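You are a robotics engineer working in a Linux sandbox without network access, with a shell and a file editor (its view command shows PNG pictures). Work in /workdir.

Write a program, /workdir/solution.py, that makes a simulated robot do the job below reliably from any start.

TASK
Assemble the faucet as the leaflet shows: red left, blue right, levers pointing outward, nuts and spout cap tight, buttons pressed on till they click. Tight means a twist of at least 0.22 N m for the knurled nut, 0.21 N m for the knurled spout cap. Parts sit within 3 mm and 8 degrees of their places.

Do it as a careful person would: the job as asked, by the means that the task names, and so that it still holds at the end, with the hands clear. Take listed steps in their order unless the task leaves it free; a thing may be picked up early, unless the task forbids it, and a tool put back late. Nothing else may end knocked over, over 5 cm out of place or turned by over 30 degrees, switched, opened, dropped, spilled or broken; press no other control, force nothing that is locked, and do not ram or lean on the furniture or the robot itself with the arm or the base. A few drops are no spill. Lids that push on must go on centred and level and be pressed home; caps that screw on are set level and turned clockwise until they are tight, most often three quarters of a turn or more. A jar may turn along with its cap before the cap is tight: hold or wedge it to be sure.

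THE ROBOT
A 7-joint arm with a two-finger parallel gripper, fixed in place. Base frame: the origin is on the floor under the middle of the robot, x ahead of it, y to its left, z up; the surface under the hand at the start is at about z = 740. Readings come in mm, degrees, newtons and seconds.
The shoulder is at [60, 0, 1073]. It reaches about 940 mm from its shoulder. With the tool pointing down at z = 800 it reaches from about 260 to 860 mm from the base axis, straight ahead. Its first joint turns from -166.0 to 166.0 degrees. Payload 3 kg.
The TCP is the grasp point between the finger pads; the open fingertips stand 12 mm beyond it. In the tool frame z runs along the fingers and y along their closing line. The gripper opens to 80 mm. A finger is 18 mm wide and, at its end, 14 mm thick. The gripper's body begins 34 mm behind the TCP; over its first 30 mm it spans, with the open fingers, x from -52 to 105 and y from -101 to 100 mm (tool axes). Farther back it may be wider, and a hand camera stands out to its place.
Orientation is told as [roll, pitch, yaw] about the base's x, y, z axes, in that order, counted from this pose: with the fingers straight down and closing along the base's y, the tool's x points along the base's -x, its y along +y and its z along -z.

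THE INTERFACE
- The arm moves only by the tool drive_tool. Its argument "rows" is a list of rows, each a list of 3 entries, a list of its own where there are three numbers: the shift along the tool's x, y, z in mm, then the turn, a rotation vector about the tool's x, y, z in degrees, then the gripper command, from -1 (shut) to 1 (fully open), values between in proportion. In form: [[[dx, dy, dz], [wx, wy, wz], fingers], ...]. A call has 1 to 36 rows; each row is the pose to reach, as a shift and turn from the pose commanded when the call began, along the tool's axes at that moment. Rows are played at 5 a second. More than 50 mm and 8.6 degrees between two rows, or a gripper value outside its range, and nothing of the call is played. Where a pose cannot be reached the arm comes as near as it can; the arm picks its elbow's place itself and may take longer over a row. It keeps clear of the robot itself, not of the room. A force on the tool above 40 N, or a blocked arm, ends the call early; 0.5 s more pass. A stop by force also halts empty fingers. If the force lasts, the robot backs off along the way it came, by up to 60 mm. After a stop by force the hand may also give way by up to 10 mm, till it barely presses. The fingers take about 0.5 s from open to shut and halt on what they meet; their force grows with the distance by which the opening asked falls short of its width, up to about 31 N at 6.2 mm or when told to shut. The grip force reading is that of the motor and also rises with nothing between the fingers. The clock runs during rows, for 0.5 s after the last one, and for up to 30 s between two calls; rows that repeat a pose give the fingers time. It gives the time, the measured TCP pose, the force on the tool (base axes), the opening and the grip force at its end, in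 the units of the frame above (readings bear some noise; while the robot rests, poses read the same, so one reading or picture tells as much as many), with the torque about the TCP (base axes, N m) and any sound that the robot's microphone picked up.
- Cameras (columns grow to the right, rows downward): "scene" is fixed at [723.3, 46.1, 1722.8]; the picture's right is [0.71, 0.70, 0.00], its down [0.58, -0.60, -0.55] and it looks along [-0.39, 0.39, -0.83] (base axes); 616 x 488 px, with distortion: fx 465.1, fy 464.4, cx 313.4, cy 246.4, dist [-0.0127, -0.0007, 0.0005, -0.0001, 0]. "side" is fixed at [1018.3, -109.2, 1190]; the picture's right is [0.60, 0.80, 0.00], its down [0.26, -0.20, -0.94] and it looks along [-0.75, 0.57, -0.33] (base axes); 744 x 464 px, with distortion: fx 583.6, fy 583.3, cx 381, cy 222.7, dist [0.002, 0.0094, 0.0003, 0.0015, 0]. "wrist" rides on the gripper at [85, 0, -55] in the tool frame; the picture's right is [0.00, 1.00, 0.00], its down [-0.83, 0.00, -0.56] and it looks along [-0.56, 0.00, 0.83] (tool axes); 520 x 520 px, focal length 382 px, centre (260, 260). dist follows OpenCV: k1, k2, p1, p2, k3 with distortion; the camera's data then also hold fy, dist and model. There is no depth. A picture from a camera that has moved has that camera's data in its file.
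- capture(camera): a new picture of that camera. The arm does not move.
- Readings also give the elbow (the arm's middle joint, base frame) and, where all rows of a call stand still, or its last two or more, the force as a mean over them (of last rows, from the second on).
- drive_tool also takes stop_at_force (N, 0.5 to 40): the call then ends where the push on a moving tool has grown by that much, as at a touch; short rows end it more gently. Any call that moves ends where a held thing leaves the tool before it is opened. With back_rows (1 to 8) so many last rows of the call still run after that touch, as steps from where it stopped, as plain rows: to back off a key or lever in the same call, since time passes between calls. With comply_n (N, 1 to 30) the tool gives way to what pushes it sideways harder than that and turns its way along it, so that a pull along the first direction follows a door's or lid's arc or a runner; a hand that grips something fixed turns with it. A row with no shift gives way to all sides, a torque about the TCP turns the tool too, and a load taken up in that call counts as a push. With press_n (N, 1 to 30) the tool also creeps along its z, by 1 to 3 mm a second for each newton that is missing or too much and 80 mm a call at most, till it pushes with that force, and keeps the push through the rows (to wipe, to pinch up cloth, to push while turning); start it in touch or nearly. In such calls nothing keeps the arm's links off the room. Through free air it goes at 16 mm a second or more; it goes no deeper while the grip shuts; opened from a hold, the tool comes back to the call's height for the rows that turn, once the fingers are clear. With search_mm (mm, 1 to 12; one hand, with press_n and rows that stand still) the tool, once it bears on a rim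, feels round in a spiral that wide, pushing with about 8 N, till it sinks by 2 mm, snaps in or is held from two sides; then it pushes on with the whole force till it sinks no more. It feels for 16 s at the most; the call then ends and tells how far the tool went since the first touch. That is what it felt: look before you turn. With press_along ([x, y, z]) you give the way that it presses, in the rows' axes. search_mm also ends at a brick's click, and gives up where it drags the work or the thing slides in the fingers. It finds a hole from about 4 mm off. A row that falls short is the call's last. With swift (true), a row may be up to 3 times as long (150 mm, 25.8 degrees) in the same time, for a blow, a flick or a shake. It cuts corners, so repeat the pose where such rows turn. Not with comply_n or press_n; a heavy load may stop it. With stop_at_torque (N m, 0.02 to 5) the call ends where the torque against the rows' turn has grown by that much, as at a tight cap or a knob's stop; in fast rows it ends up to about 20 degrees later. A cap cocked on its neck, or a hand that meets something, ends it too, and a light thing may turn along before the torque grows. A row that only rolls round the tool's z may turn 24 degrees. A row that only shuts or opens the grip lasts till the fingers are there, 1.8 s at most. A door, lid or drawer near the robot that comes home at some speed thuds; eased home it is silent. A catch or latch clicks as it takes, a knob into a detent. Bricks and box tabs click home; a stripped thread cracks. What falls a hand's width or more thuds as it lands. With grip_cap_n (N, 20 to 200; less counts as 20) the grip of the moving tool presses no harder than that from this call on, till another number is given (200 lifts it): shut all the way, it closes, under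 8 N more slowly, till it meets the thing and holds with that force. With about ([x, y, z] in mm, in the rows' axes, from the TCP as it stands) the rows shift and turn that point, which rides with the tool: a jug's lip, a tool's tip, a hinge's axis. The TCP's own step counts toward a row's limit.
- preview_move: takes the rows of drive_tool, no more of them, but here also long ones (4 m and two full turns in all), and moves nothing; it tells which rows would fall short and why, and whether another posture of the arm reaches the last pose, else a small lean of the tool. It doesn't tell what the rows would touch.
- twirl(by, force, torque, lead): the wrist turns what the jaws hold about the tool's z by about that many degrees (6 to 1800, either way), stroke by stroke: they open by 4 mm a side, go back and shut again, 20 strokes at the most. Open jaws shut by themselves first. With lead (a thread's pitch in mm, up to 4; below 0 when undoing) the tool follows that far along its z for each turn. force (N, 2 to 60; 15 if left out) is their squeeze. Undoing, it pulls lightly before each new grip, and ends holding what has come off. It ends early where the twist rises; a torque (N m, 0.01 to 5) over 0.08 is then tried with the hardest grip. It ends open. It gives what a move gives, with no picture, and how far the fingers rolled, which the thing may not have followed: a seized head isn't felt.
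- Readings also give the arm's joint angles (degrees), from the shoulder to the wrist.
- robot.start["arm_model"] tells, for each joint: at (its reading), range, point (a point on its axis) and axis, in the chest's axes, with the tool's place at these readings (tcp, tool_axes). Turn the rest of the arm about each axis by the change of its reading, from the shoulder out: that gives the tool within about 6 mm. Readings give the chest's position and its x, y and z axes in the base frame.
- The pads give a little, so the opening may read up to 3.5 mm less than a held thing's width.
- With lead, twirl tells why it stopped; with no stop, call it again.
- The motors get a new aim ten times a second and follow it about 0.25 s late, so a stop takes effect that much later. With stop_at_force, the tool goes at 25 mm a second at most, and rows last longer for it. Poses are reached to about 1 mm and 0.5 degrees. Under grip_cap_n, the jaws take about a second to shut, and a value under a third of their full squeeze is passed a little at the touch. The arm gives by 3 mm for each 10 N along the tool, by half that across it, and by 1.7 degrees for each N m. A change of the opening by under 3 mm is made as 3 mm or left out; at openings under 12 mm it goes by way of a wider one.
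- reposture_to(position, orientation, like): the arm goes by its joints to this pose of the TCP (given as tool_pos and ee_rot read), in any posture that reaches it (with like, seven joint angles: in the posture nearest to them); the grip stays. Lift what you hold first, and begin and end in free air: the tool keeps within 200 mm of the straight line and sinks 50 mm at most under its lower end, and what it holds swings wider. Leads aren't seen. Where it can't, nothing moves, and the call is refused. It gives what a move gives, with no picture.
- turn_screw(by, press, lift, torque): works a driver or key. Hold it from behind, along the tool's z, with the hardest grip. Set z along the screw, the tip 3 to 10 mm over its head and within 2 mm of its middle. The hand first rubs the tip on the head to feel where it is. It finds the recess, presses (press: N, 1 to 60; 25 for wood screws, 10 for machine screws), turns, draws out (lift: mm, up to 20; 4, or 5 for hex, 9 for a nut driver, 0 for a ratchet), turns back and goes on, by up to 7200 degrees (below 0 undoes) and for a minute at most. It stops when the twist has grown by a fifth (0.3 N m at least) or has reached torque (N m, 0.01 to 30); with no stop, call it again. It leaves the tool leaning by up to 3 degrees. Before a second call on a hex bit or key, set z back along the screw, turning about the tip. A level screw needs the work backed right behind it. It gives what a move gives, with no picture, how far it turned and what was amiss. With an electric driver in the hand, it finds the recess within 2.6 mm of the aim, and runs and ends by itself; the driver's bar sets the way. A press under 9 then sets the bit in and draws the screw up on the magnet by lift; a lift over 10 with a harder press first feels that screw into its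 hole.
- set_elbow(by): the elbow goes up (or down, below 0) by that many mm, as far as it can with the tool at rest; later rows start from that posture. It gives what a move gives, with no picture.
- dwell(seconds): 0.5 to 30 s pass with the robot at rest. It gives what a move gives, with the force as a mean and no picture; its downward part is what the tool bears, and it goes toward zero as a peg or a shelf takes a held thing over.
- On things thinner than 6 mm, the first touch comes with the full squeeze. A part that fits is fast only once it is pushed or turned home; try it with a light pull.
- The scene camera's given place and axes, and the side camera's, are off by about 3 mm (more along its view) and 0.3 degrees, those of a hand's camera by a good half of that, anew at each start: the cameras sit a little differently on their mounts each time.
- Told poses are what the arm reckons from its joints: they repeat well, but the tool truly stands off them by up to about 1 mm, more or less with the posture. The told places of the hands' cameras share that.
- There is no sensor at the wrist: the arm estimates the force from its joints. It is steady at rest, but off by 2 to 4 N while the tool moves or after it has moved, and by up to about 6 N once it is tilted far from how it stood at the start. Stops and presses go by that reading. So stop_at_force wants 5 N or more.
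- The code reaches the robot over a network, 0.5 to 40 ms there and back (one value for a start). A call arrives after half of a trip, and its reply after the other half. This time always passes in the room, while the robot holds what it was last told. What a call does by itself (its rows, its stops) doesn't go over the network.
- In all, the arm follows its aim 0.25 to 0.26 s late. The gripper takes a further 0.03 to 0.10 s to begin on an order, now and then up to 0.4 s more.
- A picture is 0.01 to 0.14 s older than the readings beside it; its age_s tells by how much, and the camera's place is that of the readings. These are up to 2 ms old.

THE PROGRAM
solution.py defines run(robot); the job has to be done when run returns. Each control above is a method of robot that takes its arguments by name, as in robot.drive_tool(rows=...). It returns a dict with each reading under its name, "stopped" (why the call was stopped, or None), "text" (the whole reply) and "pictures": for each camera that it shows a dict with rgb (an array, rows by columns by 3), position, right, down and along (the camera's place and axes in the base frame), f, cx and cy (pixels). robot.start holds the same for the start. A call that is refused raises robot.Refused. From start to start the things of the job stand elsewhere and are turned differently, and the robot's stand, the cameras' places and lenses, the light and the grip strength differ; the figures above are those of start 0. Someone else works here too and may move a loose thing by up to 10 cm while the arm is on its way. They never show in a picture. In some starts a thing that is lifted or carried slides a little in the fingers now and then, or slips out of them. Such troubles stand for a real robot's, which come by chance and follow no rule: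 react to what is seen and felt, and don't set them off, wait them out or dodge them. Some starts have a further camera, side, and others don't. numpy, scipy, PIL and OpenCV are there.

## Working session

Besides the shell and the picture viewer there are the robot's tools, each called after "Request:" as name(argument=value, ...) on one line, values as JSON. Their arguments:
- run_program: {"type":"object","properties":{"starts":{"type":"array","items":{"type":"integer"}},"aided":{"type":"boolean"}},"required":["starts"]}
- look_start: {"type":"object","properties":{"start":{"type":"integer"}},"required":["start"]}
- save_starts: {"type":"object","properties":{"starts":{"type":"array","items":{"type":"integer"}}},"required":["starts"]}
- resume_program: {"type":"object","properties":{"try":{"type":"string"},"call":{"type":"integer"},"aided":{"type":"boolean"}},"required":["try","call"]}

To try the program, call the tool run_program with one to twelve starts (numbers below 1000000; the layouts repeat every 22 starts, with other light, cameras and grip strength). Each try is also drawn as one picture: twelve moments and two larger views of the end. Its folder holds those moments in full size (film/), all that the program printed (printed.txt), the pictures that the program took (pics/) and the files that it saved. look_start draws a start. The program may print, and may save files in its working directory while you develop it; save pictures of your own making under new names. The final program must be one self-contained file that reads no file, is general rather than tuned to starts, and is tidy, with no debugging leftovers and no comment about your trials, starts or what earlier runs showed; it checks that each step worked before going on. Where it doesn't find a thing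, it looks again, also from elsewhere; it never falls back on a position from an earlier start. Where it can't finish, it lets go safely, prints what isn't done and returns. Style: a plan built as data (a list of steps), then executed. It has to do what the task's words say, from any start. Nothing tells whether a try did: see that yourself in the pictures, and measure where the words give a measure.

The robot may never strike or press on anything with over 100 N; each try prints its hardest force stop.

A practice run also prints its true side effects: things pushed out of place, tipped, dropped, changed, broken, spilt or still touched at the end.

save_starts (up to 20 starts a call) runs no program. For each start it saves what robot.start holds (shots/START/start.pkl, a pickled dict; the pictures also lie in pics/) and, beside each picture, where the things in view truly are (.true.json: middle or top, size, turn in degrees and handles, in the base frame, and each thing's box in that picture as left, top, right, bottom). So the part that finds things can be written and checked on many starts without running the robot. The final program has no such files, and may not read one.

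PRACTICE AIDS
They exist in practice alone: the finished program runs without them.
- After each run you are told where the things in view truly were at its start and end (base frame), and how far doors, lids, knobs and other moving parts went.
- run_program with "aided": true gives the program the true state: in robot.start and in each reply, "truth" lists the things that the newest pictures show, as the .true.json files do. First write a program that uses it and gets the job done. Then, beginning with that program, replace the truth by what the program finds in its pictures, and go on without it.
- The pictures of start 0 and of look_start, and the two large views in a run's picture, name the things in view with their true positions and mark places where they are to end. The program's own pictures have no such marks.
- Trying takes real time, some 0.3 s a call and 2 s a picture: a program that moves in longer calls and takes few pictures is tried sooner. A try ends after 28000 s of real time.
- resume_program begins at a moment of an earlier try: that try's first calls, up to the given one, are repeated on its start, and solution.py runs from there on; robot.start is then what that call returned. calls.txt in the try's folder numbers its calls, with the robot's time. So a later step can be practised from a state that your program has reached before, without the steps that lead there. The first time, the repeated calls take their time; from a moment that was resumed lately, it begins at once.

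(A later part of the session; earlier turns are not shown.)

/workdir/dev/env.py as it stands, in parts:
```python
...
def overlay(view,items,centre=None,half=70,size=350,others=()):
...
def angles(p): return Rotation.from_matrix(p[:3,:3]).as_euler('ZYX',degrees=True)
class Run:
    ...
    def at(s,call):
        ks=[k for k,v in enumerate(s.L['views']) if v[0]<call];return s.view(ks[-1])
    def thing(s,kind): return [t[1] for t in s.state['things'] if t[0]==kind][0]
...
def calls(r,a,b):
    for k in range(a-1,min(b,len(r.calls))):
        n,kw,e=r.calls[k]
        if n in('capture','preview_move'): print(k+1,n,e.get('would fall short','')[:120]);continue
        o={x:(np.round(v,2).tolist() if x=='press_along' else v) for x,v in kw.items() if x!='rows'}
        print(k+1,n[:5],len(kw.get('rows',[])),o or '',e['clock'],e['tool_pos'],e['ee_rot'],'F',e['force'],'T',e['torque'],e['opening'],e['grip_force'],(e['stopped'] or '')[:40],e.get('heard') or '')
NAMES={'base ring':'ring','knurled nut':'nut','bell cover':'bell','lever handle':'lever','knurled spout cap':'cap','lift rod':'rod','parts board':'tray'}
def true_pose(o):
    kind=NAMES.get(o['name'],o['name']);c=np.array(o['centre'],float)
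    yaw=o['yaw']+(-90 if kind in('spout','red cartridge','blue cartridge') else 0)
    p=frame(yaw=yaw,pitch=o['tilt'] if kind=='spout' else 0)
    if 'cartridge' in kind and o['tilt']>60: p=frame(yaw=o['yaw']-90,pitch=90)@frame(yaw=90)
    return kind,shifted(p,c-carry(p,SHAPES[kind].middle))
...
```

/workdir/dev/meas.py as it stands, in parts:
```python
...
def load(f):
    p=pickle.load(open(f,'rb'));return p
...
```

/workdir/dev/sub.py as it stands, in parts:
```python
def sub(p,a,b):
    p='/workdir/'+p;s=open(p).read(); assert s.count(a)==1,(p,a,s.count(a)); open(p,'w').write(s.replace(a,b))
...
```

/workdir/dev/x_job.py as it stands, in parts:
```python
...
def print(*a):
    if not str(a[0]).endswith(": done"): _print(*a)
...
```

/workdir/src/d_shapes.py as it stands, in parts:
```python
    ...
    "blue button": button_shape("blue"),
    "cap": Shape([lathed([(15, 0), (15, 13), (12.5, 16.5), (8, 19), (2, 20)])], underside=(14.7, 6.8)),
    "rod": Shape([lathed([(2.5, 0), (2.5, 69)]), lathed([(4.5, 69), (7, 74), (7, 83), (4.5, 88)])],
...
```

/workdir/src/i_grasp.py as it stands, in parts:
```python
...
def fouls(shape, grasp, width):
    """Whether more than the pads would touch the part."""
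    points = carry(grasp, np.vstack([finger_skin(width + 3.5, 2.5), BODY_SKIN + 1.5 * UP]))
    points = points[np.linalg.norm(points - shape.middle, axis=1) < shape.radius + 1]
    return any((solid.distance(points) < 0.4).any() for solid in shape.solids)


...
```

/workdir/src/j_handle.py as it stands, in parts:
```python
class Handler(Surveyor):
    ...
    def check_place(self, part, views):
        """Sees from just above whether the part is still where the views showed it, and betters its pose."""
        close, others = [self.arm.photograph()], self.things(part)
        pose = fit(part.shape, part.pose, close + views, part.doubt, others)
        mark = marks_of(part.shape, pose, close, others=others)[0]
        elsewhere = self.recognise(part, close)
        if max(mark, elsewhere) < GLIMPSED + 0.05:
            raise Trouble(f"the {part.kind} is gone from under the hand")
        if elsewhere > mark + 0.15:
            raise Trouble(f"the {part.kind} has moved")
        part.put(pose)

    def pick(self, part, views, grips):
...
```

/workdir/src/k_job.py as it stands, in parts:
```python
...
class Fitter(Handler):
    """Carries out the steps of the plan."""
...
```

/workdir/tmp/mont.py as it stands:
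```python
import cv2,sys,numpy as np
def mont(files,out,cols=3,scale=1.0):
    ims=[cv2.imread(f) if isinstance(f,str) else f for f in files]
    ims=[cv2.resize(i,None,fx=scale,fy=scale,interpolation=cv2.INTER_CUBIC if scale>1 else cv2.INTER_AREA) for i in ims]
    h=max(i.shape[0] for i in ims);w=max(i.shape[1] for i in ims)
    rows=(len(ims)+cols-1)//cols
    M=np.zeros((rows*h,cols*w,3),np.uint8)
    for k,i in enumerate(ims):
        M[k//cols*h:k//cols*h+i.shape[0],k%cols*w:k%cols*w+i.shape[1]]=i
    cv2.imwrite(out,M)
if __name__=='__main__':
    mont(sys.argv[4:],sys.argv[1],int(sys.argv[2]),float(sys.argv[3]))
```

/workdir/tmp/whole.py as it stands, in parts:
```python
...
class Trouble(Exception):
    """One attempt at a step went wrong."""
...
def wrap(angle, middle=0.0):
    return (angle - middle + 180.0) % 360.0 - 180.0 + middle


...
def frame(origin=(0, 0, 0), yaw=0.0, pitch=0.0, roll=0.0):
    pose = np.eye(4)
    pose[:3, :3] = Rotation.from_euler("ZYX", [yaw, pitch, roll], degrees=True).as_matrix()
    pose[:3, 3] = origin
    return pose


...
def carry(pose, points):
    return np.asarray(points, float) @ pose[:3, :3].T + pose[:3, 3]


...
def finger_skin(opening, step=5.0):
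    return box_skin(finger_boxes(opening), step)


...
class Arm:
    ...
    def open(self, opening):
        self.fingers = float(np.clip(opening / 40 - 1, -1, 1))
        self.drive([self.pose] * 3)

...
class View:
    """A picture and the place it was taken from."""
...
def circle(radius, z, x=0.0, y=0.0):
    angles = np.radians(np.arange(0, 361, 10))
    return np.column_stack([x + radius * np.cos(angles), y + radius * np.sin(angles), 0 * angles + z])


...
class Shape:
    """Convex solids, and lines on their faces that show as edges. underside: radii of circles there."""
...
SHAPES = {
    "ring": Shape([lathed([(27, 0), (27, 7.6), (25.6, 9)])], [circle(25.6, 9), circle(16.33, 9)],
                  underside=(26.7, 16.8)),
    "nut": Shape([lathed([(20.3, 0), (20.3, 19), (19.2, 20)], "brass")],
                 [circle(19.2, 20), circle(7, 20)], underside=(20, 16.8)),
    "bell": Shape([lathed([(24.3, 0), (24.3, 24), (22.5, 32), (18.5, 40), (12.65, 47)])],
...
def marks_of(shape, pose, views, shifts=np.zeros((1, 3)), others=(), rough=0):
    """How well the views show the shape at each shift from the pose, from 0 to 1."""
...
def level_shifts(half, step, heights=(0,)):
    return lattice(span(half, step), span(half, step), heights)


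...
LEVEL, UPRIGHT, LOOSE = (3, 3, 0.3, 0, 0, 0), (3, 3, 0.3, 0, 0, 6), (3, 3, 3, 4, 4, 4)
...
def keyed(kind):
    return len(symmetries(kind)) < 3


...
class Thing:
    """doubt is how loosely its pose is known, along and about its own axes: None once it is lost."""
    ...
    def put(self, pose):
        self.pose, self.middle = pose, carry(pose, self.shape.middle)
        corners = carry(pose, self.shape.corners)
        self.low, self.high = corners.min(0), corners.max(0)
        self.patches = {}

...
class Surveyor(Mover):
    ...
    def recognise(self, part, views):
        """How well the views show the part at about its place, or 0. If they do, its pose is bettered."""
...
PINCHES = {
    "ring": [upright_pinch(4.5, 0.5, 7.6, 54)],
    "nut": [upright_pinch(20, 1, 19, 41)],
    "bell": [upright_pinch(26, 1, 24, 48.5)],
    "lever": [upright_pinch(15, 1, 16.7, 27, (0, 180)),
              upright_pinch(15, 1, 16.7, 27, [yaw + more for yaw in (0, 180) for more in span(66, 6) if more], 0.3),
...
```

Request:
run_program(starts=[23,25,26,28,29], aided=true)

```text
start 23: the program ran to its end; ended at 1256 s after 739 calls; force stops 0; side effects: none; picture: runs/021_start23/film.png
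truly, at the start (base frame, mm): base ring middle [5.0, 739.0, 744.0], turned 137.0 degrees; base ring middle [-38.0, 634.0, 744.0], turned 53.0 degrees; base ring middle [235.0, 666.0, 744.0], turned 59.0 degrees; red cartridge middle [563.0, 411.0, 780.0], turned -170.0 degrees; bell cover middle [352.0, 649.0, 763.0], turned 100.0 degrees; lever handle middle [118.0, 736.0, 749.0], turned -54.0 degrees; blue cartridge middle [378.0, 302.0, 780.0], turned 79.0 degrees; bell cover middle [444.0, 524.0, 763.0], turned -124.0 degrees; lever handle middle [257.0, 815.0, 749.0], turned 149.0 degrees; spout middle [753.0, 174.0, 765.0], turned 146.0 degrees; lift rod middle [598.0, 315.0, 790.0], turned -46.0 degrees; knurled nut middle [248.0, 395.0, 750.0], turned -128.0 degrees; red button middle [436.0, 204.0, 746.0], turned -109.0 degrees; knurled nut middle [168.0, 561.0, 750.0], turned 159.0 degrees; blue button middle [543.0, 91.0, 746.0], turned -123.0 degrees; knurled spout cap middle [676.0, 64.0, 750.0], turned 93.0 degrees
truly, at the end (base frame, mm): base ring middle [450.0, 377.0, 816.0], turned -178.0 degrees; base ring middle [378.0, 449.0, 816.0], turned 47.0 degrees; base ring middle [307.0, 522.0, 816.0], turned -36.0 degrees; red cartridge middle [306.0, 521.0, 854.0], turned 135.0 degrees; bell cover middle [306.0, 521.0, 844.0], turned 135.0 degrees; lever handle middle [291.0, 537.0, 877.0], turned 136.0 degrees; blue cartridge middle [451.0, 377.0, 854.0], turned 135.0 degrees; bell cover middle [451.0, 376.0, 844.0], turned 160.0 degrees; lever handle middle [468.0, 362.0, 877.0], turned -42.0 degrees; spout middle [351.0, 423.0, 853.0], turned -45.0 degrees; lift rod middle [404.0, 474.0, 835.0], turned 121.0 degrees; knurled nut middle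 [306.0, 521.0, 838.0], turned 134.0 degrees; red button middle [306.0, 521.0, 893.0], turned -164.0 degrees; knurled nut middle [450.0, 377.0, 838.0], turned 50.0 degrees; blue button middle [451.0, 377.0, 893.0], turned 172.0 degrees; knurled spout cap middle [378.0, 449.0, 877.0], turned -17.0 degrees
   [549] drive: stopped in row 8: it sank and bears again, or is held from t heard=None pos=[446.7, 375.5, 883.7] op=26.0
[738] ALL DONE
real 926 cpu 77 calls 739 pics 86

start 25: the program ran to its end; ended at 1411 s after 830 calls; force stops 0; side effects: none; picture: runs/021_start25/film.png
truly, at the start (base frame, mm): base ring middle [224.0, 422.0, 744.0], turned -85.0 degrees; base ring middle [269.0, 500.0, 744.0], turned 133.0 degrees; base ring middle [44.0, 508.0, 744.0], turned -26.0 degrees; red cartridge middle [364.0, 418.0, 780.0], turned -139.0 degrees; bell cover middle [153.0, 765.0, 763.0], turned 158.0 degrees; lever handle middle [75.0, 643.0, 749.0], turned -6.0 degrees; blue cartridge middle [656.0, 293.0, 786.0], turned 109.0 degrees; bell cover middle [355.0, 764.0, 763.0], turned -143.0 degrees; lever handle middle [490.0, 630.0, 749.0], turned 59.0 degrees; spout middle [808.0, 169.0, 765.0], turned 85.0 degrees; lift rod middle [631.0, 329.0, 790.0], turned -42.0 degrees; knurled nut middle [138.0, 524.0, 750.0], turned 35.0 degrees; red button middle [523.0, 307.0, 746.0], turned -91.0 degrees; knurled nut middle [185.0, 614.0, 750.0], turned 145.0 degrees; blue button middle [424.0, 292.0, 746.0], turned 153.0 degrees; knurled spout cap middle [591.0, 196.0, 750.0], turned 50.0 degrees
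truly, at the end (base frame, mm): base ring middle [413.0, 484.0, 816.0], turned -30.0 degrees; base ring middle [341.0, 557.0, 816.0], turned 108.0 degrees; base ring middle [486.0, 412.0, 816.0], turned -170.0 degrees; red cartridge middle [341.0, 557.0, 854.0], turned -45.0 degrees; bell cover middle [486.0, 412.0, 844.0], turned -77.0 degrees; lever handle middle [502.0, 396.0, 877.0], turned -45.0 degrees; blue cartridge middle [486.0, 412.0, 854.0], turned 134.0 degrees; bell cover middle [341.0, 557.0, 844.0], turned -25.0 degrees; lever handle middle [326.0, 573.0, 877.0], turned 135.0 degrees; spout middle [387.0, 459.0, 853.0], turned -47.0 degrees; lift rod middle [439.0, 510.0, 835.0], turned -117.0 degrees; knurled nut middle [486.0, 412.0, 838.0], turned -148.0 degrees; red button middle [341.0, 557.0, 893.0], turned -77.0 degrees; knurled nut middle [341.0, 557.0, 838.0], turned -21.0 degrees; blue button middle [486.0, 412.0, 893.0], turned 68.0 degrees; knurled spout cap middle [414.0, 484.0, 877.0], turned -7.0 degrees
   [141] drive: stopped in row 12: the held thing left the tool; the command heard=thud pos=[278.1, 440.2, 875.8] op=0.0
middle base ring: the arm was stopped on its way: stopped in row 12: the held thing left the tool; the commanded pose is now the measured one
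[164]   hunted ring [  -8.   -4. -120.] tilt 0.0
[183]   in hand ring [-0.9  0.   3.4] [-0.   0.1 -0. ]
[213]   in hand ring [-1.2  0.2  4.5] [0.  0.1 0. ]
[764]   in hand cap [ 0.2 -0.  -1.1] [0. 0. 0.]
[829] ALL DONE
real 1139 cpu 128 calls 830 pics 96

start 26: the program ran to its end; ended at 1276 s after 866 calls; force stops 0; side effects: none; picture: runs/021_start26/film.png
truly, at the start (base frame, mm): base ring middle [372.0, 377.0, 744.0], turned 79.0 degrees; base ring middle [164.0, 495.0, 744.0], turned -176.0 degrees; base ring middle [104.0, 629.0, 744.0], turned -11.0 degrees; red cartridge middle [571.0, 83.0, 780.0], turned 39.0 degrees; bell cover middle [392.0, 718.0, 763.0], turned 127.0 degrees; lever handle middle [524.0, 512.0, 749.0], turned -127.0 degrees; blue cartridge middle [595.0, 264.0, 780.0], turned -78.0 degrees; bell cover middle [262.0, 364.0, 763.0], turned -152.0 degrees; lever handle middle [487.0, 590.0, 749.0], turned -55.0 degrees; spout middle [827.0, 184.0, 765.0], turned 9.0 degrees; lift rod middle [643.0, 184.0, 790.0], turned -41.0 degrees; knurled nut middle [275.0, 471.0, 750.0], turned -113.0 degrees; red button middle [466.0, 287.0, 746.0], turned 47.0 degrees; knurled nut middle [295.0, 585.0, 750.0], turned 180.0 degrees; blue button middle [479.0, 122.0, 746.0], turned -154.0 degrees; knurled spout cap middle [550.0, 149.0, 750.0], turned 20.0 degrees
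truly, at the end (base frame, mm): base ring middle [412.0, 486.0, 816.0], turned -146.0 degrees; base ring middle [484.0, 413.0, 816.0], turned 134.0 degrees; base ring middle [556.0, 342.0, 816.0], turned -56.0 degrees; red cartridge middle [413.0, 486.0, 854.0], turned 135.0 degrees; bell cover middle [557.0, 342.0, 844.0], turned -88.0 degrees; lever handle middle [397.0, 502.0, 877.0], turned 135.0 degrees; blue cartridge middle [556.0, 342.0, 854.0], turned 135.0 degrees; bell cover middle [413.0, 486.0, 844.0], turned 142.0 degrees; lever handle middle [571.0, 325.0, 877.0], turned -50.0 degrees; spout middle [458.0, 388.0, 853.0], turned -46.0 degrees; lift rod middle [643.0, 184.0, 790.0], turned -41.0 degrees; knurled nut middle [412.0, 486.0, 838.0], turned 150.0 degrees; red button middle [413.0, 486.0, 893.0], turned -157.0 degrees; knurled nut middle [556.0, 342.0, 838.0], turned 22.0 degrees; blue button middle [556.0, 342.0, 893.0], turned 121.0 degrees; knurled spout cap middle [550.0, 149.0, 750.0], turned 20.0 degrees
[125]   saw ring 0.0 [0. 0. 0.]
middle base ring: the ring is gone from under the hand
[131]   saw ring 0.0 [0. 0. 0.]
[151]   hunted ring [ 7. 72. -0.] tilt 0.0
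   [649] drive: stopped in row 8: it sank and bears again, or is held from t heard=None pos=[557.2, 343.2, 883.8] op=26.3
[781]   saw cap 0.55 [ 4.4  1.6 -0. ]
[786]   saw cap 0.59 [-3.  -2.3 -0. ]
spout cap: the cap has moved
[792]   saw cap 0.58 [ 2.9  2.2 -0. ]
[797]   saw cap 0.59 [-2.9 -2.4 -0. ]
spout cap: the cap has moved
[803]   saw cap 0.55 [ 2.9  2.4 -0. ]
[808]   saw cap 0.58 [-2.9 -2.6 -0. ]
spout cap: the cap has moved
[814]   saw cap 0.56 [ 3.   3.1 -0. ]
[819]   saw cap 0.6 [-2.9 -3.  -0. ]
spout cap: the cap has moved
[825]   saw cap 0.53 [ 2.9  2.5 -0. ]
[830]   saw cap 0.6 [-2.9 -2.2  0. ]
spout cap: the cap has moved
[836]   saw cap 0.56 [ 3.2  2.  -0. ]
[841]   saw cap 0.59 [-3.1 -2.1 -0. ]
spout cap: the cap has moved
[847]   saw cap 0.55 [ 2.6  2.2 -0. ]
[852]   saw cap 0.58 [-2.4 -2.1  0. ]
spout cap: the cap has moved
[858]   saw cap 0.58 [ 2.7  2.2 -0. ]
[863]   saw cap 0.59 [-2.7 -2.5  0. ]
spout cap: the cap has moved
Stopped: 8 attempts failed. Not done: spout cap, lift rod.
real 1008 cpu 135 calls 866 pics 104

start 28: the program ran to its end; ended at 1250 s after 757 calls; force stops 0; side effects: none; picture: runs/021_start28/film.png
truly, at the start (base frame, mm): base ring middle [390.0, -3.0, 744.0], turned -75.0 degrees; base ring middle [434.0, 443.0, 744.0], turned -17.0 degrees; base ring middle [423.0, 358.0, 744.0], turned 75.0 degrees; red cartridge middle [678.0, -16.0, 780.0], turned -55.0 degrees; bell cover middle [437.0, 200.0, 763.0], turned -118.0 degrees; lever handle middle [530.0, 242.0, 749.0], turned 152.0 degrees; blue cartridge middle [425.0, -216.0, 780.0], turned 167.0 degrees; bell cover middle [521.0, 338.0, 763.0], turned -104.0 degrees; lever handle middle [581.0, 459.0, 749.0], turned -65.0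 degrees; spout middle [567.0, -479.0, 765.0], turned -67.0 degrees; lift rod middle [614.0, -260.0, 790.0], turned -91.0 degrees; knurled nut middle [416.0, 97.0, 750.0], turned -23.0 degrees; red button middle [461.0, -85.0, 746.0], turned 135.0 degrees; knurled nut middle [626.0, 221.0, 750.0], turned -76.0 degrees; blue button middle [495.0, -222.0, 746.0], turned -93.0 degrees; knurled spout cap middle [515.0, -337.0, 750.0], turned 123.0 degrees
truly, at the end (base frame, mm): base ring middle [585.0, 102.0, 816.0], turned -135.0 degrees; base ring middle [585.0, -102.0, 816.0], turned -77.0 degrees; base ring middle [585.0, 0.0, 816.0], turned 14.0 degrees; red cartridge middle [584.0, 102.0, 854.0], turned -90.0 degrees; bell cover middle [585.0, 102.0, 844.0], turned -178.0 degrees; lever handle middle [585.0, 124.0, 877.0], turned 88.0 degrees; blue cartridge middle [585.0, -102.0, 854.0], turned 89.0 degrees; bell cover middle [585.0, -102.0, 844.0], turned -144.0 degrees; lever handle middle [585.0, -125.0, 877.0], turned -90.0 degrees; spout middle [548.0, 0.0, 853.0], turned -90.0 degrees; lift rod middle [620.0, 0.0, 835.0], turned -162.0 degrees; knurled nut middle [585.0, -102.0, 838.0], turned -125.0 degrees; red button middle [584.0, 102.0, 893.0], turned 65.0 degrees; blue button middle [585.0, -102.0, 893.0], turned -83.0 degrees; knurled spout cap middle [585.0, 0.0, 877.0], turned 85.0 degrees; leaflet middle [819.0, 120.0, 873.0], turned -89.0 degrees
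[756] ALL DONE
real 963 cpu 81 calls 757 pics 89

start 29: the program ran to its end; ended at 1198 s after 720 calls; force stops 0; side effects: none; picture: runs/021_start29/film.png
truly, at the start (base frame, mm): base ring middle [553.0, 506.0, 744.0], turned -133.0 degrees; base ring middle [382.0, 549.0, 744.0], turned -135.0 degrees; base ring middle [350.0, 162.0, 744.0], turned -38.0 degrees; red cartridge middle [389.0, -43.0, 780.0], turned 171.0 degrees; bell cover middle [343.0, 441.0, 763.0], turned 27.0 degrees; lever handle middle [331.0, 276.0, 749.0], turned -103.0 degrees; blue cartridge middle [366.0, -169.0, 780.0], turned 126.0 degrees; bell cover middle [477.0, 308.0, 763.0], turned 47.0 degrees; lever handle middle [653.0, 51.0, 749.0], turned 130.0 degrees; spout middle [603.0, -365.0, 767.0], turned -137.0 degrees; lift rod middle [548.0, -216.0, 790.0], turned -92.0 degrees; knurled nut middle [629.0, 304.0, 750.0], turned 86.0 degrees; red button middle [350.0, -105.0, 746.0], turned 168.0 degrees; knurled nut middle [558.0, 349.0, 750.0], turned 27.0 degrees; blue button middle [363.0, -232.0, 746.0], turned -92.0 degrees; knurled spout cap middle [381.0, -336.0, 750.0], turned 158.0 degrees
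truly, at the end (base frame, mm): base ring middle [535.0, 50.0, 816.0], turned -123.0 degrees; base ring middle [535.0, -52.0, 816.0], turned -165.0 degrees; base ring middle [535.0, 152.0, 816.0], turned -159.0 degrees; red cartridge middle [535.0, 152.0, 854.0], turned -90.0 degrees; bell cover middle [535.0, -52.0, 844.0], turned -52.0 degrees; lever handle middle [535.0, -75.0, 877.0], turned -90.0 degrees; blue cartridge middle [534.0, -52.0, 854.0], turned 90.0 degrees; bell cover middle [535.0, 152.0, 844.0], turned 27.0 degrees; lever handle middle [535.0, 174.0, 877.0], turned 90.0 degrees; spout middle [498.0, 50.0, 853.0], turned -90.0 degrees; lift rod middle [570.0, 50.0, 835.0], turned -65.0 degrees; knurled nut middle [535.0, 152.0, 838.0], turned 108.0 degrees; red button middle [535.0, 152.0, 893.0], turned 127.0 degrees; knurled nut middle [535.0, -52.0, 838.0], turned 19.0 degrees; blue button middle [534.0, -52.0, 893.0], turned -122.0 degrees; knurled spout cap middle [535.0, 50.0, 877.0], turned 136.0 degrees
   [547] drive: stopped in row 8: it sank and bears again, or is held from t heard=None pos=[534.7, -53.2, 883.5] op=26.0
   [575] drive: stopped in row 7: it sank and bears again, or is held from t heard=snap pos=[535.2, 150.9, 902.3] op=17.8
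   [609] drive: stopped in row 8: it sank and bears again, or is held from t heard=snap pos=[534.2, -53.0, 901.7] op=18.0
[719] ALL DONE
real 926 cpu 78 calls 720 pics 87
```

```bash
cd /workdir/dev; export OMP_NUM_THREADS=1; cat > q.py <<'E'
from env import *
r=Run('021_start26')
ims=[]
for m in r.L['marks']:
    if m[0]=='recognise' and m[2]=='cap' and m[1]<800:
        v=r.at(m[1]); tr=[o for o in v.truth or [] if 'cap' in o['name']][0]
        print(m[1],round(m[5],2),m[4][:3,3],tr['centre'],marks_of(SHAPES['cap'],frame([*tr['centre'][:2],740]),[v],level_shifts(1,.5)).max())
        ims.append(overlay(v,[(SHAPES['cap'],m[4])],m[4][:3,3]+[0,0,10],60,400))
cv2.imwrite('/workdir/tmp/a.png',np.hstack(ims[:3]))
for name,a,b in(('021_start26',640,654),('021_start29',540,550)):
    r=Run(name);calls(r,a,b)
    for k in range(a,b):
        for o in r.calls[k][2].get('truth') or []:
            if o['centre'][2]>850 and ('lever' in o['name'] or 'blue cart' in o['name']):print('  ',k+1,o['name'],o['centre'],o['yaw'],o['tilt'])
    print(angles(r.thing('deck')),carry(r.thing('deck'),[102,0,0]))
E
python3 q.py
```

```text
781 0.55 [554.67 151.7  740.71] [550.0, 149.0, 750.0] 0.4460676349230149
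786 0.59 [551.66 149.38 740.69] [550.0, 149.0, 750.0] 0.3399193494017827
792 0.58 [554.53 151.6  740.67] [550.0, 149.0, 750.0] 0.45360654338763123
797 0.59 [551.61 149.22 740.65] [550.0, 149.0, 750.0] 0.3553856043902256
640 preview_move 
641 drive 16  1015.3 [558.3, 341.5, 926.6] [0.0, 9.8, 93.2] F [1.7, -1.0, -1.1] T [0.08, 0.26, -0.2] 26.3 32.1  
642 dwell 0 {'seconds': 0.5} 1016.3 [558.1, 341.6, 926.4] [0.0, 9.8, 93.1] F [1.4, -1.1, -1.0] T [0.11, 0.22, -0.17] 26.3 31.9  
643 capture 
644 drive 2  1017.5 [557.6, 340.8, 916.8] [-0.1, 10.3, 93.0] F [1.1, 1.0, 0.3] T [-0.12, 0.13, -0.13] 26.3 32.5  
645 drive 2  1018.4 [556.9, 342.1, 917.5] [0.0, 10.3, 93.0] F [1.4, 0.5, -0.6] T [-0.23, 0.14, -0.1] 26.3 31.8  
646 drive 2  1019.3 [558.1, 341.7, 916.4] [0.0, 10.3, 93.0] F [1.2, 0.4, -0.3] T [-0.25, 0.17, -0.14] 26.3 31.7  
647 drive 2  1020.2 [556.4, 341.3, 916.8] [0.2, 9.6, 93.0] F [1.4, 0.3, 0.3] T [0.06, 0.2, -0.16] 26.3 32.4  
648 drive 12 {'stop_at_force': 7} 1022.6 [557.0, 342.7, 900.1] [-0.3, 9.6, 92.6] F [-0.2, 2.7, 1.5] T [0.11, 0.14, -0.12] 26.3 32.3 stopped in row 9: the force on the tool  
649 drive 8 {'press_n': 8, 'press_along': [-0.17, 0.01, 0.99], 'search_mm': 4} 1025.8 [557.2, 343.2, 883.8] [0.0, 10.3, 92.7] F [0.8, -0.1, 1.2] T [0.12, 0.11, -0.14] 26.3 32.0 stopped in row 8: it sank and bears agai 
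650 drive 3  1027.1 [557.2, 343.2, 883.8] [0.0, 10.3, 92.7] F [0.9, 0.0, 0.8] T [0.1, 0.1, -0.16] 35.3 0.0  
651 drive 3  1028.2 [557.7, 343.4, 924.0] [0.0, 10.2, 92.7] F [-0.3, -0.2, 1.3] T [0.01, -0.06, -0.22] 35.3 0.1  
652 preview_move 
653 drive 7  1030.2 [558.6, 342.3, 949.4] [-0.2, 0.5, 74.7] F [1.4, 0.1, 1.1] T [-0.07, 0.25, -0.16] 35.3 0.0  
654 drive 3  1031.6 [558.6, 342.3, 949.3] [-0.2, 0.5, 74.8] F [1.5, 0.1, 1.1] T [-0.08, 0.26, -0.16] 80.1 0.1  
   641 lever handle [397.0, 502.0, 877.0] 135.0 0
   641 blue cartridge [556.0, 342.0, 854.0] 135.0 0
   641 lever handle [572.0, 323.0, 919.0] -49.0 0
   642 lever handle [397.0, 502.0, 877.0] 135.0 0
   642 blue cartridge [556.0, 342.0, 854.0] 135.0 0
   642 lever handle [572.0, 323.0, 919.0] -49.0 0
   643 lever handle [397.0, 502.0, 877.0] 135.0 0
   643 blue cartridge [556.0, 342.0, 854.0] 135.0 0
   643 lever handle [572.0, 323.0, 919.0] -49.0 0
   644 lever handle [397.0, 502.0, 877.0] 135.0 0
   644 blue cartridge [556.0, 342.0, 854.0] 135.0 0
   644 lever handle [571.0, 323.0, 910.0] -49.0 0
   645 lever handle [397.0, 502.0, 877.0] 135.0 0
   645 blue cartridge [556.0, 342.0, 854.0] 135.0 0
   645 lever handle [571.0, 324.0, 911.0] -49.0 0
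   646 lever handle [397.0, 502.0, 877.0] 135.0 0
   646 blue cartridge [556.0, 342.0, 854.0] 135.0 0
   646 lever handle [572.0, 323.0, 909.0] -49.0 0
   647 lever handle [397.0, 502.0, 877.0] 135.0 0
   647 blue cartridge [556.0, 342.0, 854.0] 135.0 0
   647 lever handle [570.0, 323.0, 910.0] -49.0 1
   648 lever handle [397.0, 502.0, 877.0] 135.0 0
   648 blue cartridge [556.0, 342.0, 854.0] 135.0 0
   648 lever handle [571.0, 324.0, 893.0] -50.0 1
   649 lever handle [397.0, 502.0, 877.0] 135.0 0
   649 blue cartridge [556.0, 342.0, 854.0] 135.0 0
   649 lever handle [571.0, 325.0, 877.0] -50.0 0
   650 lever handle [397.0, 502.0, 877.0] 135.0 0
   650 blue cartridge [556.0, 342.0, 854.0] 135.0 0
   650 lever handle [571.0, 325.0, 877.0] -50.0 0
   651 lever handle [397.0, 502.0, 877.0] 135.0 0
   651 blue cartridge [556.0, 342.0, 854.0] 135.0 0
   651 lever handle [571.0, 325.0, 877.0] -50.0 0
   652 lever handle [397.0, 502.0, 877.0] 135.0 0
   652 blue cartridge [556.0, 342.0, 854.0] 135.0 0
   652 lever handle [571.0, 325.0, 877.0] -50.0 0
   653 lever handle [397.0, 502.0, 877.0] 135.0 0
   653 blue cartridge [556.0, 342.0, 854.0] 135.0 0
   653 lever handle [571.0, 325.0, 877.0] -50.0 0
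   654 lever handle [397.0, 502.0, 877.0] 135.0 0
   654 blue cartridge [556.0, 342.0, 854.0] 135.0 0
   654 lever handle [571.0, 325.0, 877.0] -50.0 0
[-45.05   0.     0.  ] [557.37 341.86 812.71]
540 dwell 0 {'seconds': 0.5} 862.5 [534.3, -52.6, 928.5] [-0.2, 25.3, 89.6] F [-0.5, -0.4, 0.3] T [-0.03, 0.12, -0.01] 26.0 35.4  
541 capture 
542 drive 2  863.6 [534.4, -52.7, 916.8] [0.2, 25.0, 90.3] F [-0.2, -0.9, 0.1] T [-0.01, 0.11, -0.07] 26.0 35.8  
543 drive 2  864.6 [535.9, -52.7, 916.5] [-0.2, 24.6, 90.1] F [-1.3, 0.3, -1.2] T [-0.1, -0.03, -0.03] 26.0 36.0  
544 drive 2  865.5 [534.6, -53.1, 917.0] [0.2, 25.0, 89.8] F [-0.3, -1.5, -2.1] T [0.0, 0.01, 0.0] 26.0 36.5  
545 drive 2  866.5 [534.8, -53.1, 916.6] [0.2, 24.9, 90.3] F [1.6, -1.2, -1.6] T [0.0, 0.18, -0.11] 26.0 35.9  
546 drive 12 {'stop_at_force': 7} 868.5 [534.9, -52.3, 900.0] [-0.1, 24.6, 90.1] F [-1.0, -1.9, -2.0] T [-0.02, 0.15, -0.02] 26.0 35.8 stopped in row 8: the force on the tool  
547 drive 8 {'press_n': 8, 'press_along': [-0.42, 0.0, 0.91], 'search_mm': 4} 872.4 [534.7, -53.2, 883.5] [0.1, 25.0, 90.2] F [0.0, -1.6, 0.3] T [0.16, 0.11, -0.14] 26.0 36.4 stopped in row 8: it sank and bears agai 
548 drive 3  873.8 [534.7, -53.3, 883.5] [0.1, 25.0, 90.2] F [-0.2, -1.8, 0.2] T [0.15, 0.1, -0.13] 35.0 0.1  
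549 drive 3  874.9 [533.9, -53.4, 923.5] [0.1, 25.0, 90.2] F [-1.1, -1.2, -1.6] T [-0.05, 0.1, 0.0] 35.0 0.1  
550 preview_move 
   541 lever handle [534.0, -75.0, 922.0] -90.0 0
   541 blue cartridge [534.0, -52.0, 854.0] 90.0 0
   541 lever handle [535.0, 174.0, 877.0] 90.0 0
   542 lever handle [535.0, -75.0, 910.0] -90.0 0
   542 blue cartridge [534.0, -52.0, 854.0] 90.0 0
   542 lever handle [535.0, 174.0, 877.0] 90.0 0
   543 lever handle [536.0, -75.0, 910.0] -90.0 0
   543 blue cartridge [534.0, -52.0, 854.0] 90.0 0
   543 lever handle [535.0, 174.0, 877.0] 90.0 0
   544 lever handle [535.0, -75.0, 910.0] -90.0 0
   544 blue cartridge [534.0, -52.0, 854.0] 90.0 0
   544 lever handle [535.0, 174.0, 877.0] 90.0 0
   545 lever handle [535.0, -75.0, 910.0] -90.0 0
   545 blue cartridge [534.0, -52.0, 854.0] 90.0 0
   545 lever handle [535.0, 174.0, 877.0] 90.0 0
   546 lever handle [535.0, -74.0, 893.0] -90.0 0
   546 blue cartridge [534.0, -52.0, 854.0] 90.0 0
   546 lever handle [535.0, 174.0, 877.0] 90.0 0
   547 lever handle [535.0, -75.0, 877.0] -90.0 0
   547 blue cartridge [534.0, -52.0, 854.0] 90.0 0
   547 lever handle [535.0, 174.0, 877.0] 90.0 0
   548 lever handle [535.0, -75.0, 877.0] -90.0 0
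   548 blue cartridge [534.0, -52.0, 854.0] 90.0 0
   548 lever handle [535.0, 174.0, 877.0] 90.0 0
   549 lever handle [535.0, -75.0, 877.0] -90.0 0
   549 blue cartridge [534.0, -52.0, 854.0] 90.0 0
   549 lever handle [535.0, 174.0, 877.0] 90.0 0
   550 lever handle [535.0, -75.0, 877.0] -90.0 0
   550 blue cartridge [534.0, -52.0, 854.0] 90.0 0
   550 lever handle [535.0, 174.0, 877.0] 90.0 0
[-90.   0.   0.] [535.05 -52.25 811.95]
```

View /workdir/tmp/a.png

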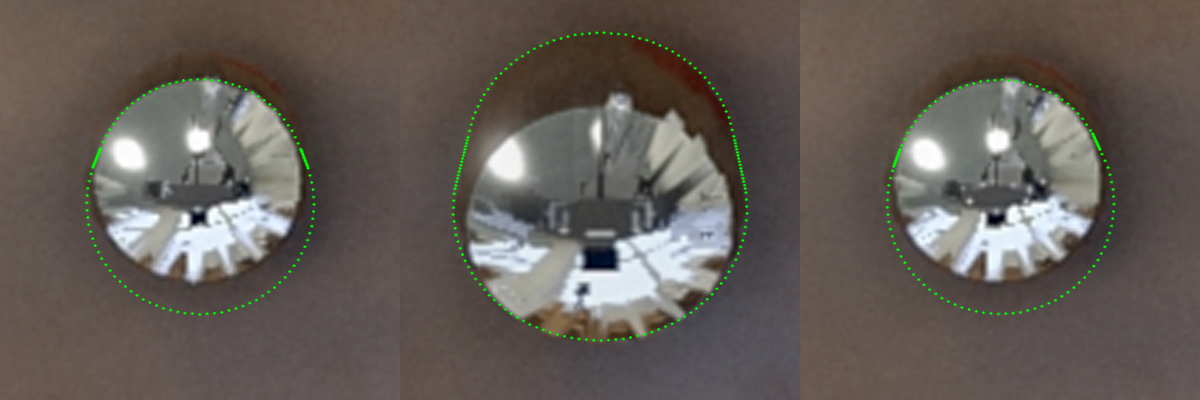

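```bash
cd /workdir/dev; export OMP_NUM_THREADS=1; cat > t_acc.py <<'E'
from env import *
import env,os
def collect():
    out=[]
    for d in sorted(glob.glob('/workdir/runs/01[678]_start*')+glob.glob('/workdir/runs/02[1-9]_start*')):
        try: r=Run(d.split('/')[-1])
        except Exception: continue
        for m in r.L['marks']:
            if m[0]=='recognise':
                v=r.at(m[1]);tr=[o for o in v.truth or [] if NAMES.get(o['name'],o['name'])==m[2]]
                if not tr: continue
                o=min(tr,key=lambda o:np.linalg.norm(o['centre']-carry(m[4],SHAPES[m[2]].middle)))
                if np.linalg.norm(o['centre']-carry(m[4],SHAPES[m[2]].middle))>9 or (o['tilt']>3 and m[2]!='spout'): continue
                out.append((d.split('/')[-1],m[1],m[2],dict(v.picture,rgb=cv2.imencode('.png',v.rgb)[1]),v.tool,r.mount,v.opening,o,m[4],m[5]))
    pickle.dump(out,open('/workdir/tmp/acc.pkl','wb'))
def cases(kind):
    for name,c,k,p,tool,mount,op,o,pose,mark in pickle.load(open('/workdir/tmp/acc.pkl','rb')):
        if k==kind: yield name,c,View(dict(p,rgb=cv2.imdecode(p['rgb'],1)),tool,mount,op),o,pose,mark
if __name__=='__main__':
    collect()
    for kind in PINCHES:
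        E=[]
        for name,c,v,o,pose,mark in cases(kind):
            e=np.linalg.norm((carry(pose,SHAPES[kind].middle)-o['centre'])[:2]);y=wrap(2*(angles(pose)[0]-angles(true_pose(o)[1])[0]))/2 if keyed(kind) else 0
            E.append((e,abs(y),mark))
            if e>2.6 or abs(y)>3: print('   ',name,c,kind,round(e,1),round(y,1),round(mark,2))
        E=np.array(E);print(kind,len(E),'err',np.percentile(E[:,0],[50,90,100]),'yaw',np.percentile(E[:,1],[50,90,100]),'mark',np.percentile(E[:,2],[0,10,50]))
E
python3 t_acc.py
```

```text
ring 111 err [0.59 1.13 1.57] yaw [0. 0. 0.] mark [0.7  0.74 0.82]
nut 67 err [0.53 0.92 1.11] yaw [0. 0. 0.] mark [0.66 0.79 0.87]
bell 66 err [0.61 1.16 2.14] yaw [0. 0. 0.] mark [0.62 0.66 0.75]
lever 76 err [0.5  0.95 1.43] yaw [0.26 0.58 2.06] mark [0.66 0.69 0.74]
    017_start14 747 spout 2.6 -0.6 0.61
    017_start14 752 spout 2.9 -0.7 0.61
    017_start14 757 spout 2.8 -0.7 0.6
spout 32 err [1.47 2.53 2.94] yaw [0.41 0.7  0.94] mark [0.55 0.6  0.66]
    021_start26 781 cap 5.4 0 0.55
    021_start26 792 cap 5.2 0 0.58
    021_start26 803 cap 5.3 0 0.55
    021_start26 814 cap 5.6 0 0.56
    021_start26 825 cap 5.3 0 0.53
    021_start26 836 cap 5.6 0 0.56
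    021_start26 847 cap 5.2 0 0.55
    021_start26 858 cap 5.4 0 0.58
cap 30 err [1.63 5.4  5.6 ] yaw [0. 0. 0.] mark [0.53 0.55 0.59]
rod 13 err [0.99 1.53 1.59] yaw [0. 0. 0.] mark [0.42 0.49 0.59]
red cartridge 32 err [0.6  1.11 1.43] yaw [0.59 1.4  2.27] mark [0.41 0.58 0.64]
    018_start17 240 blue cartridge 1.1 3.4 0.49
blue cartridge 34 err [0.84 1.58 2.21] yaw [0.66 1.81 3.36] mark [0.49 0.59 0.64]
red button 24 err [0.48 0.9  1.66] yaw [0. 0. 0.] mark [0.79 0.84 0.88]
blue button 24 err [0.36 0.77 1.33] yaw [0. 0. 0.] mark [0.85 0.87 0.9 ]
```

```bash
cd /workdir/dev; export OMP_NUM_THREADS=1; cat > q.py <<'E'
from t_acc import *
C=list(cases('cap'));C=[c for c in C if c[0]!='021_start26' or c[1]<790]
j=Fitter.__new__(Fitter);j.things=lambda but=None:[]
base=SHAPES['cap']
for lines in([],[circle(13.6,15)],[circle(13,16)],[circle(14.2,14.2)],[circle(13.6,15)]*2,[circle(14,16)],[circle(13.6,17)]):
    env.SHAPES['cap']=Shape(base.solids,lines)
    E=[]
    for name,c,v,o,pose,mark in C:
        t=Thing('cap',frame([*o['centre'][:2],740]),LEVEL);m=j.recognise(t,[v])
        E.append((np.linalg.norm((t.middle-o['centre'])[:2]),m))
    E=np.array(E);print(len(lines) and lines[0][0],E[:,0].round(1),E[:,0].mean().round(2),np.percentile(E[:,1],[0,50]))
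ims=[overlay(v,[(Shape(base.solids,[circle(13.6,15)]),frame([*o['centre'][:2],740]))],np.array(o['centre'],float),55,280) for name,c,v,o,pose,mark in C[::2][:8]]
cv2.imwrite('/workdir/tmp/a.png',np.vstack([np.hstack(ims[:4]),np.hstack(ims[4:8])]))
r=Run('021_start26')
for k in range(626,642):
    n,kw,e=r.calls[k]
    if n=='drive_tool': print(k+1,e['tool_pos'],e['ee_rot'],e['opening'],[(o['centre'],o['yaw']) for o in e.get('truth') or [] if 'lever' in o['name'] and o['centre'][2]!=877])
E
python3 q.py
```

```text
0 [1.7 0.7 2.  0.7 0.8 0.9 1.1 0.8 0.3 0.1 5.5 2.  0.9 0.  0.5 0.5] 1.15 [0.49 0.61]
[13.6  0.  15. ] [0.8 0.7 0.4 1.1 0.8 0.9 1.1 0.7 0.2 0.5 2.  2.5 0.8 0.6 0.6 0.6] 0.9 [0.54 0.61]
[13.  0. 16.] [0.2 1.1 0.6 0.8 0.7 0.8 1.1 0.8 0.3 0.2 1.  1.9 0.3 0.1 0.3 0.5] 0.67 [0.45 0.56]
[14.2  0.  14.2] [0.6 0.8 0.4 0.8 0.9 0.9 1.1 0.8 0.2 0.2 1.8 2.1 1.  0.5 0.7 0.6] 0.85 [0.48 0.57]
[13.6  0.  15. ] [0.8 1.  0.4 1.2 0.9 1.3 1.2 0.8 0.1 0.7 2.  2.8 0.8 0.7 0.6 0.7] 1.0 [0.54 0.64]
[14.  0. 16.] [0.5 0.3 0.5 0.9 0.8 0.8 1.1 1.1 0.2 0.1 1.2 1.4 1.1 0.  0.9 0.5] 0.72 [0.41 0.57]
[13.6  0.  17. ] [0.3 0.7 0.5 0.7 0.9 0.9 1.1 0.8 0.2 0.2 1.2 1.9 0.7 0.  0.5 0.5] 0.69 [0.51 0.59]
627 [489.9, 587.9, 839.1] [-0.1, 10.2, -14.8] 80.1 [([487.0, 590.0, 749.0], -55.0)]
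631 [475.1, 609.9, 799.1] [-0.2, 10.1, 82.8] 80.1 [([487.0, 590.0, 749.0], -55.0)]
632 [474.4, 608.7, 797.9] [-0.2, 10.2, 82.8] 50.1 [([487.0, 590.0, 749.0], -55.0)]
635 [474.9, 608.8, 775.7] [0.3, 9.9, 82.9] 38.9 [([487.0, 590.0, 749.0], -55.0)]
636 [475.4, 608.2, 755.9] [-0.2, 10.1, 82.3] 38.9 [([487.0, 590.0, 749.0], -55.0)]
637 [475.4, 608.2, 756.0] [-0.2, 10.1, 82.3] 26.3 [([486.0, 588.0, 749.0], -60.0)]
638 [475.1, 608.7, 781.4] [-0.1, 10.1, 82.3] 26.3 [([486.0, 588.0, 774.0], -60.0)]
639 [475.3, 608.6, 805.9] [-0.2, 10.1, 82.3] 26.3 [([486.0, 588.0, 799.0], -60.0)]
641 [558.3, 341.5, 926.6] [0.0, 9.8, 93.2] 26.3 [([572.0, 323.0, 919.0], -49.0)]
```

View /workdir/tmp/a.png

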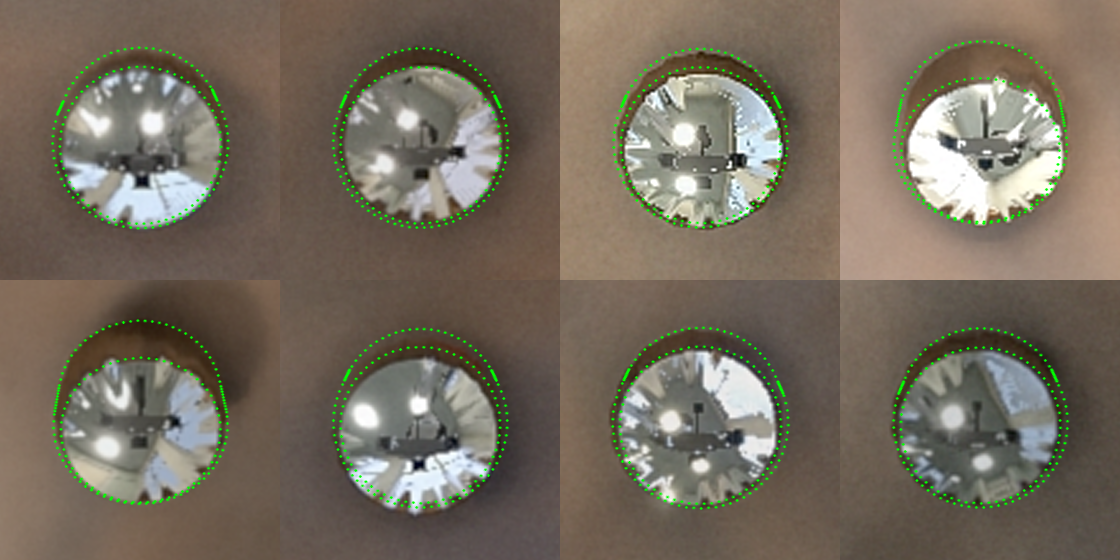

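```bash
cd /workdir/dev; export OMP_NUM_THREADS=1; cat > q.py <<'E'
from sub import *
sub('src/d_shapes.py','''(8, 19), (2, 20)])], underside=(14.7, 6.8)),''','''(8, 19), (2, 20)])], [circle(13.5, 16.7)],
                 underside=(14.7, 6.8)),''')
sub('src/j_handle.py','''        if elsewhere > mark + 0.15:
            raise Trouble(f"the {part.kind} has moved")
        part.put(pose)
''','''        if elsewhere < mark + 0.15:
            part.put(pose)
        elif np.linalg.norm(part.middle - carry(pose, part.shape.middle)) > 4.5:
            raise Trouble(f"the {part.kind} has moved")
''')
sub('src/i_grasp.py','finger_skin(width + 3.5, 2.5), BODY','finger_skin(width + 3.5, 2.5) * [1.25, 1, 1], BODY')
from env import *
r=Run('020_start17')
for k in [*range(51,58),*range(124,131)]:
    n,kw,e=r.calls[k]
    if n=='drive_tool': print(k+1,e['tool_pos'],e['opening'],[(o['centre'],o['yaw'],o['tilt']) for o in e.get('truth') or [] if 'spout'== o['name']])
E
python3 q.py; cat t_feas.py
```

```text
52 [656.9, -531.8, 773.9] 29.6 [([639.0, -466.0, 771.0], -85.0, 93)]
53 [656.9, -531.9, 774.0] 18.8 [([639.0, -466.0, 771.0], -85.0, 93)]
54 [656.6, -532.0, 798.4] 18.4 [([639.0, -464.0, 779.0], 160.0, 94)]
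55 [656.7, -531.3, 824.3] 14.6 [([642.0, -465.0, 786.0], 127.0, 93)]
57 [656.8, -531.7, 830.4] 0.0 [([653.0, -470.0, 770.0], -79.0, 93)]
58 [656.8, -531.7, 830.4] 30.0 [([653.0, -470.0, 770.0], -79.0, 93)]
125 [675.7, -534.4, 770.3] 29.6 [([653.0, -470.0, 770.0], -79.0, 93)]
126 [675.7, -534.3, 770.2] 19.4 [([653.0, -470.0, 770.0], -79.0, 93)]
127 [675.4, -535.2, 794.2] 19.2 [([654.0, -469.0, 779.0], -174.0, 97)]
128 [676.1, -534.6, 820.2] 18.6 [([658.0, -470.0, 787.0], 126.0, 93)]
130 [675.7, -533.9, 864.5] 0.0 [([683.0, -471.0, 763.0], -9.0, 70)]
131 [675.5, -534.1, 864.9] 30.0 [([683.0, -471.0, 763.0], -9.0, 70)]
exec(open('/workdir/dev/env.py').read())
for L in map(int,sys.argv[1:]):
    j=offline(L);out=[];t=time.time()
    for step in PLAN:
        seat,drop=j.seat(step,step.rest),float(np.clip(step.entry-step.rest-20,0.5,25))
        parts=[p for p in j.loose if p.kind==step.kind and not p.seated]
        if not parts:
            p=Thing(step.kind,j.seat(step,step.home));p.seated=True;j.loose.append(p);continue
        p=min(parts,key=lambda p:np.linalg.norm(p.middle-seat[:3,3]))
        g=j.grips_for(p,[seat],drop);tag=''
        if not g or g[0].cost>4.5:
            g2=j.staging(p,[seat],drop)[0];tag=f"STAGE({g[0].cost if g else np.inf:.1f}) ";g=g2
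        if tag or g[0].cost>2.5:
            if g:
                a=tool_angles(inverse(j.deck.pose)@g[0].tool)
                out.append(f"{tag}{step.name} c{g[0].cost:.1f} s{j.arm.strain(g[0].tool[None])[0]:.1f} {a.round().astype(int)} w{g[0].width:.0f} st{posture_for(j.arm.shoulder,g[0].tool[None]).stretch[0]:.0f}{' '+str(g[0].exit) if any(g[0].exit) else ''}")
            else: out.append(f"NONE {step.name}")
        p.put(j.seat(step,step.home));p.seated=True
    print(L,round(time.time()-t),' | '.join(out),flush=True)
```

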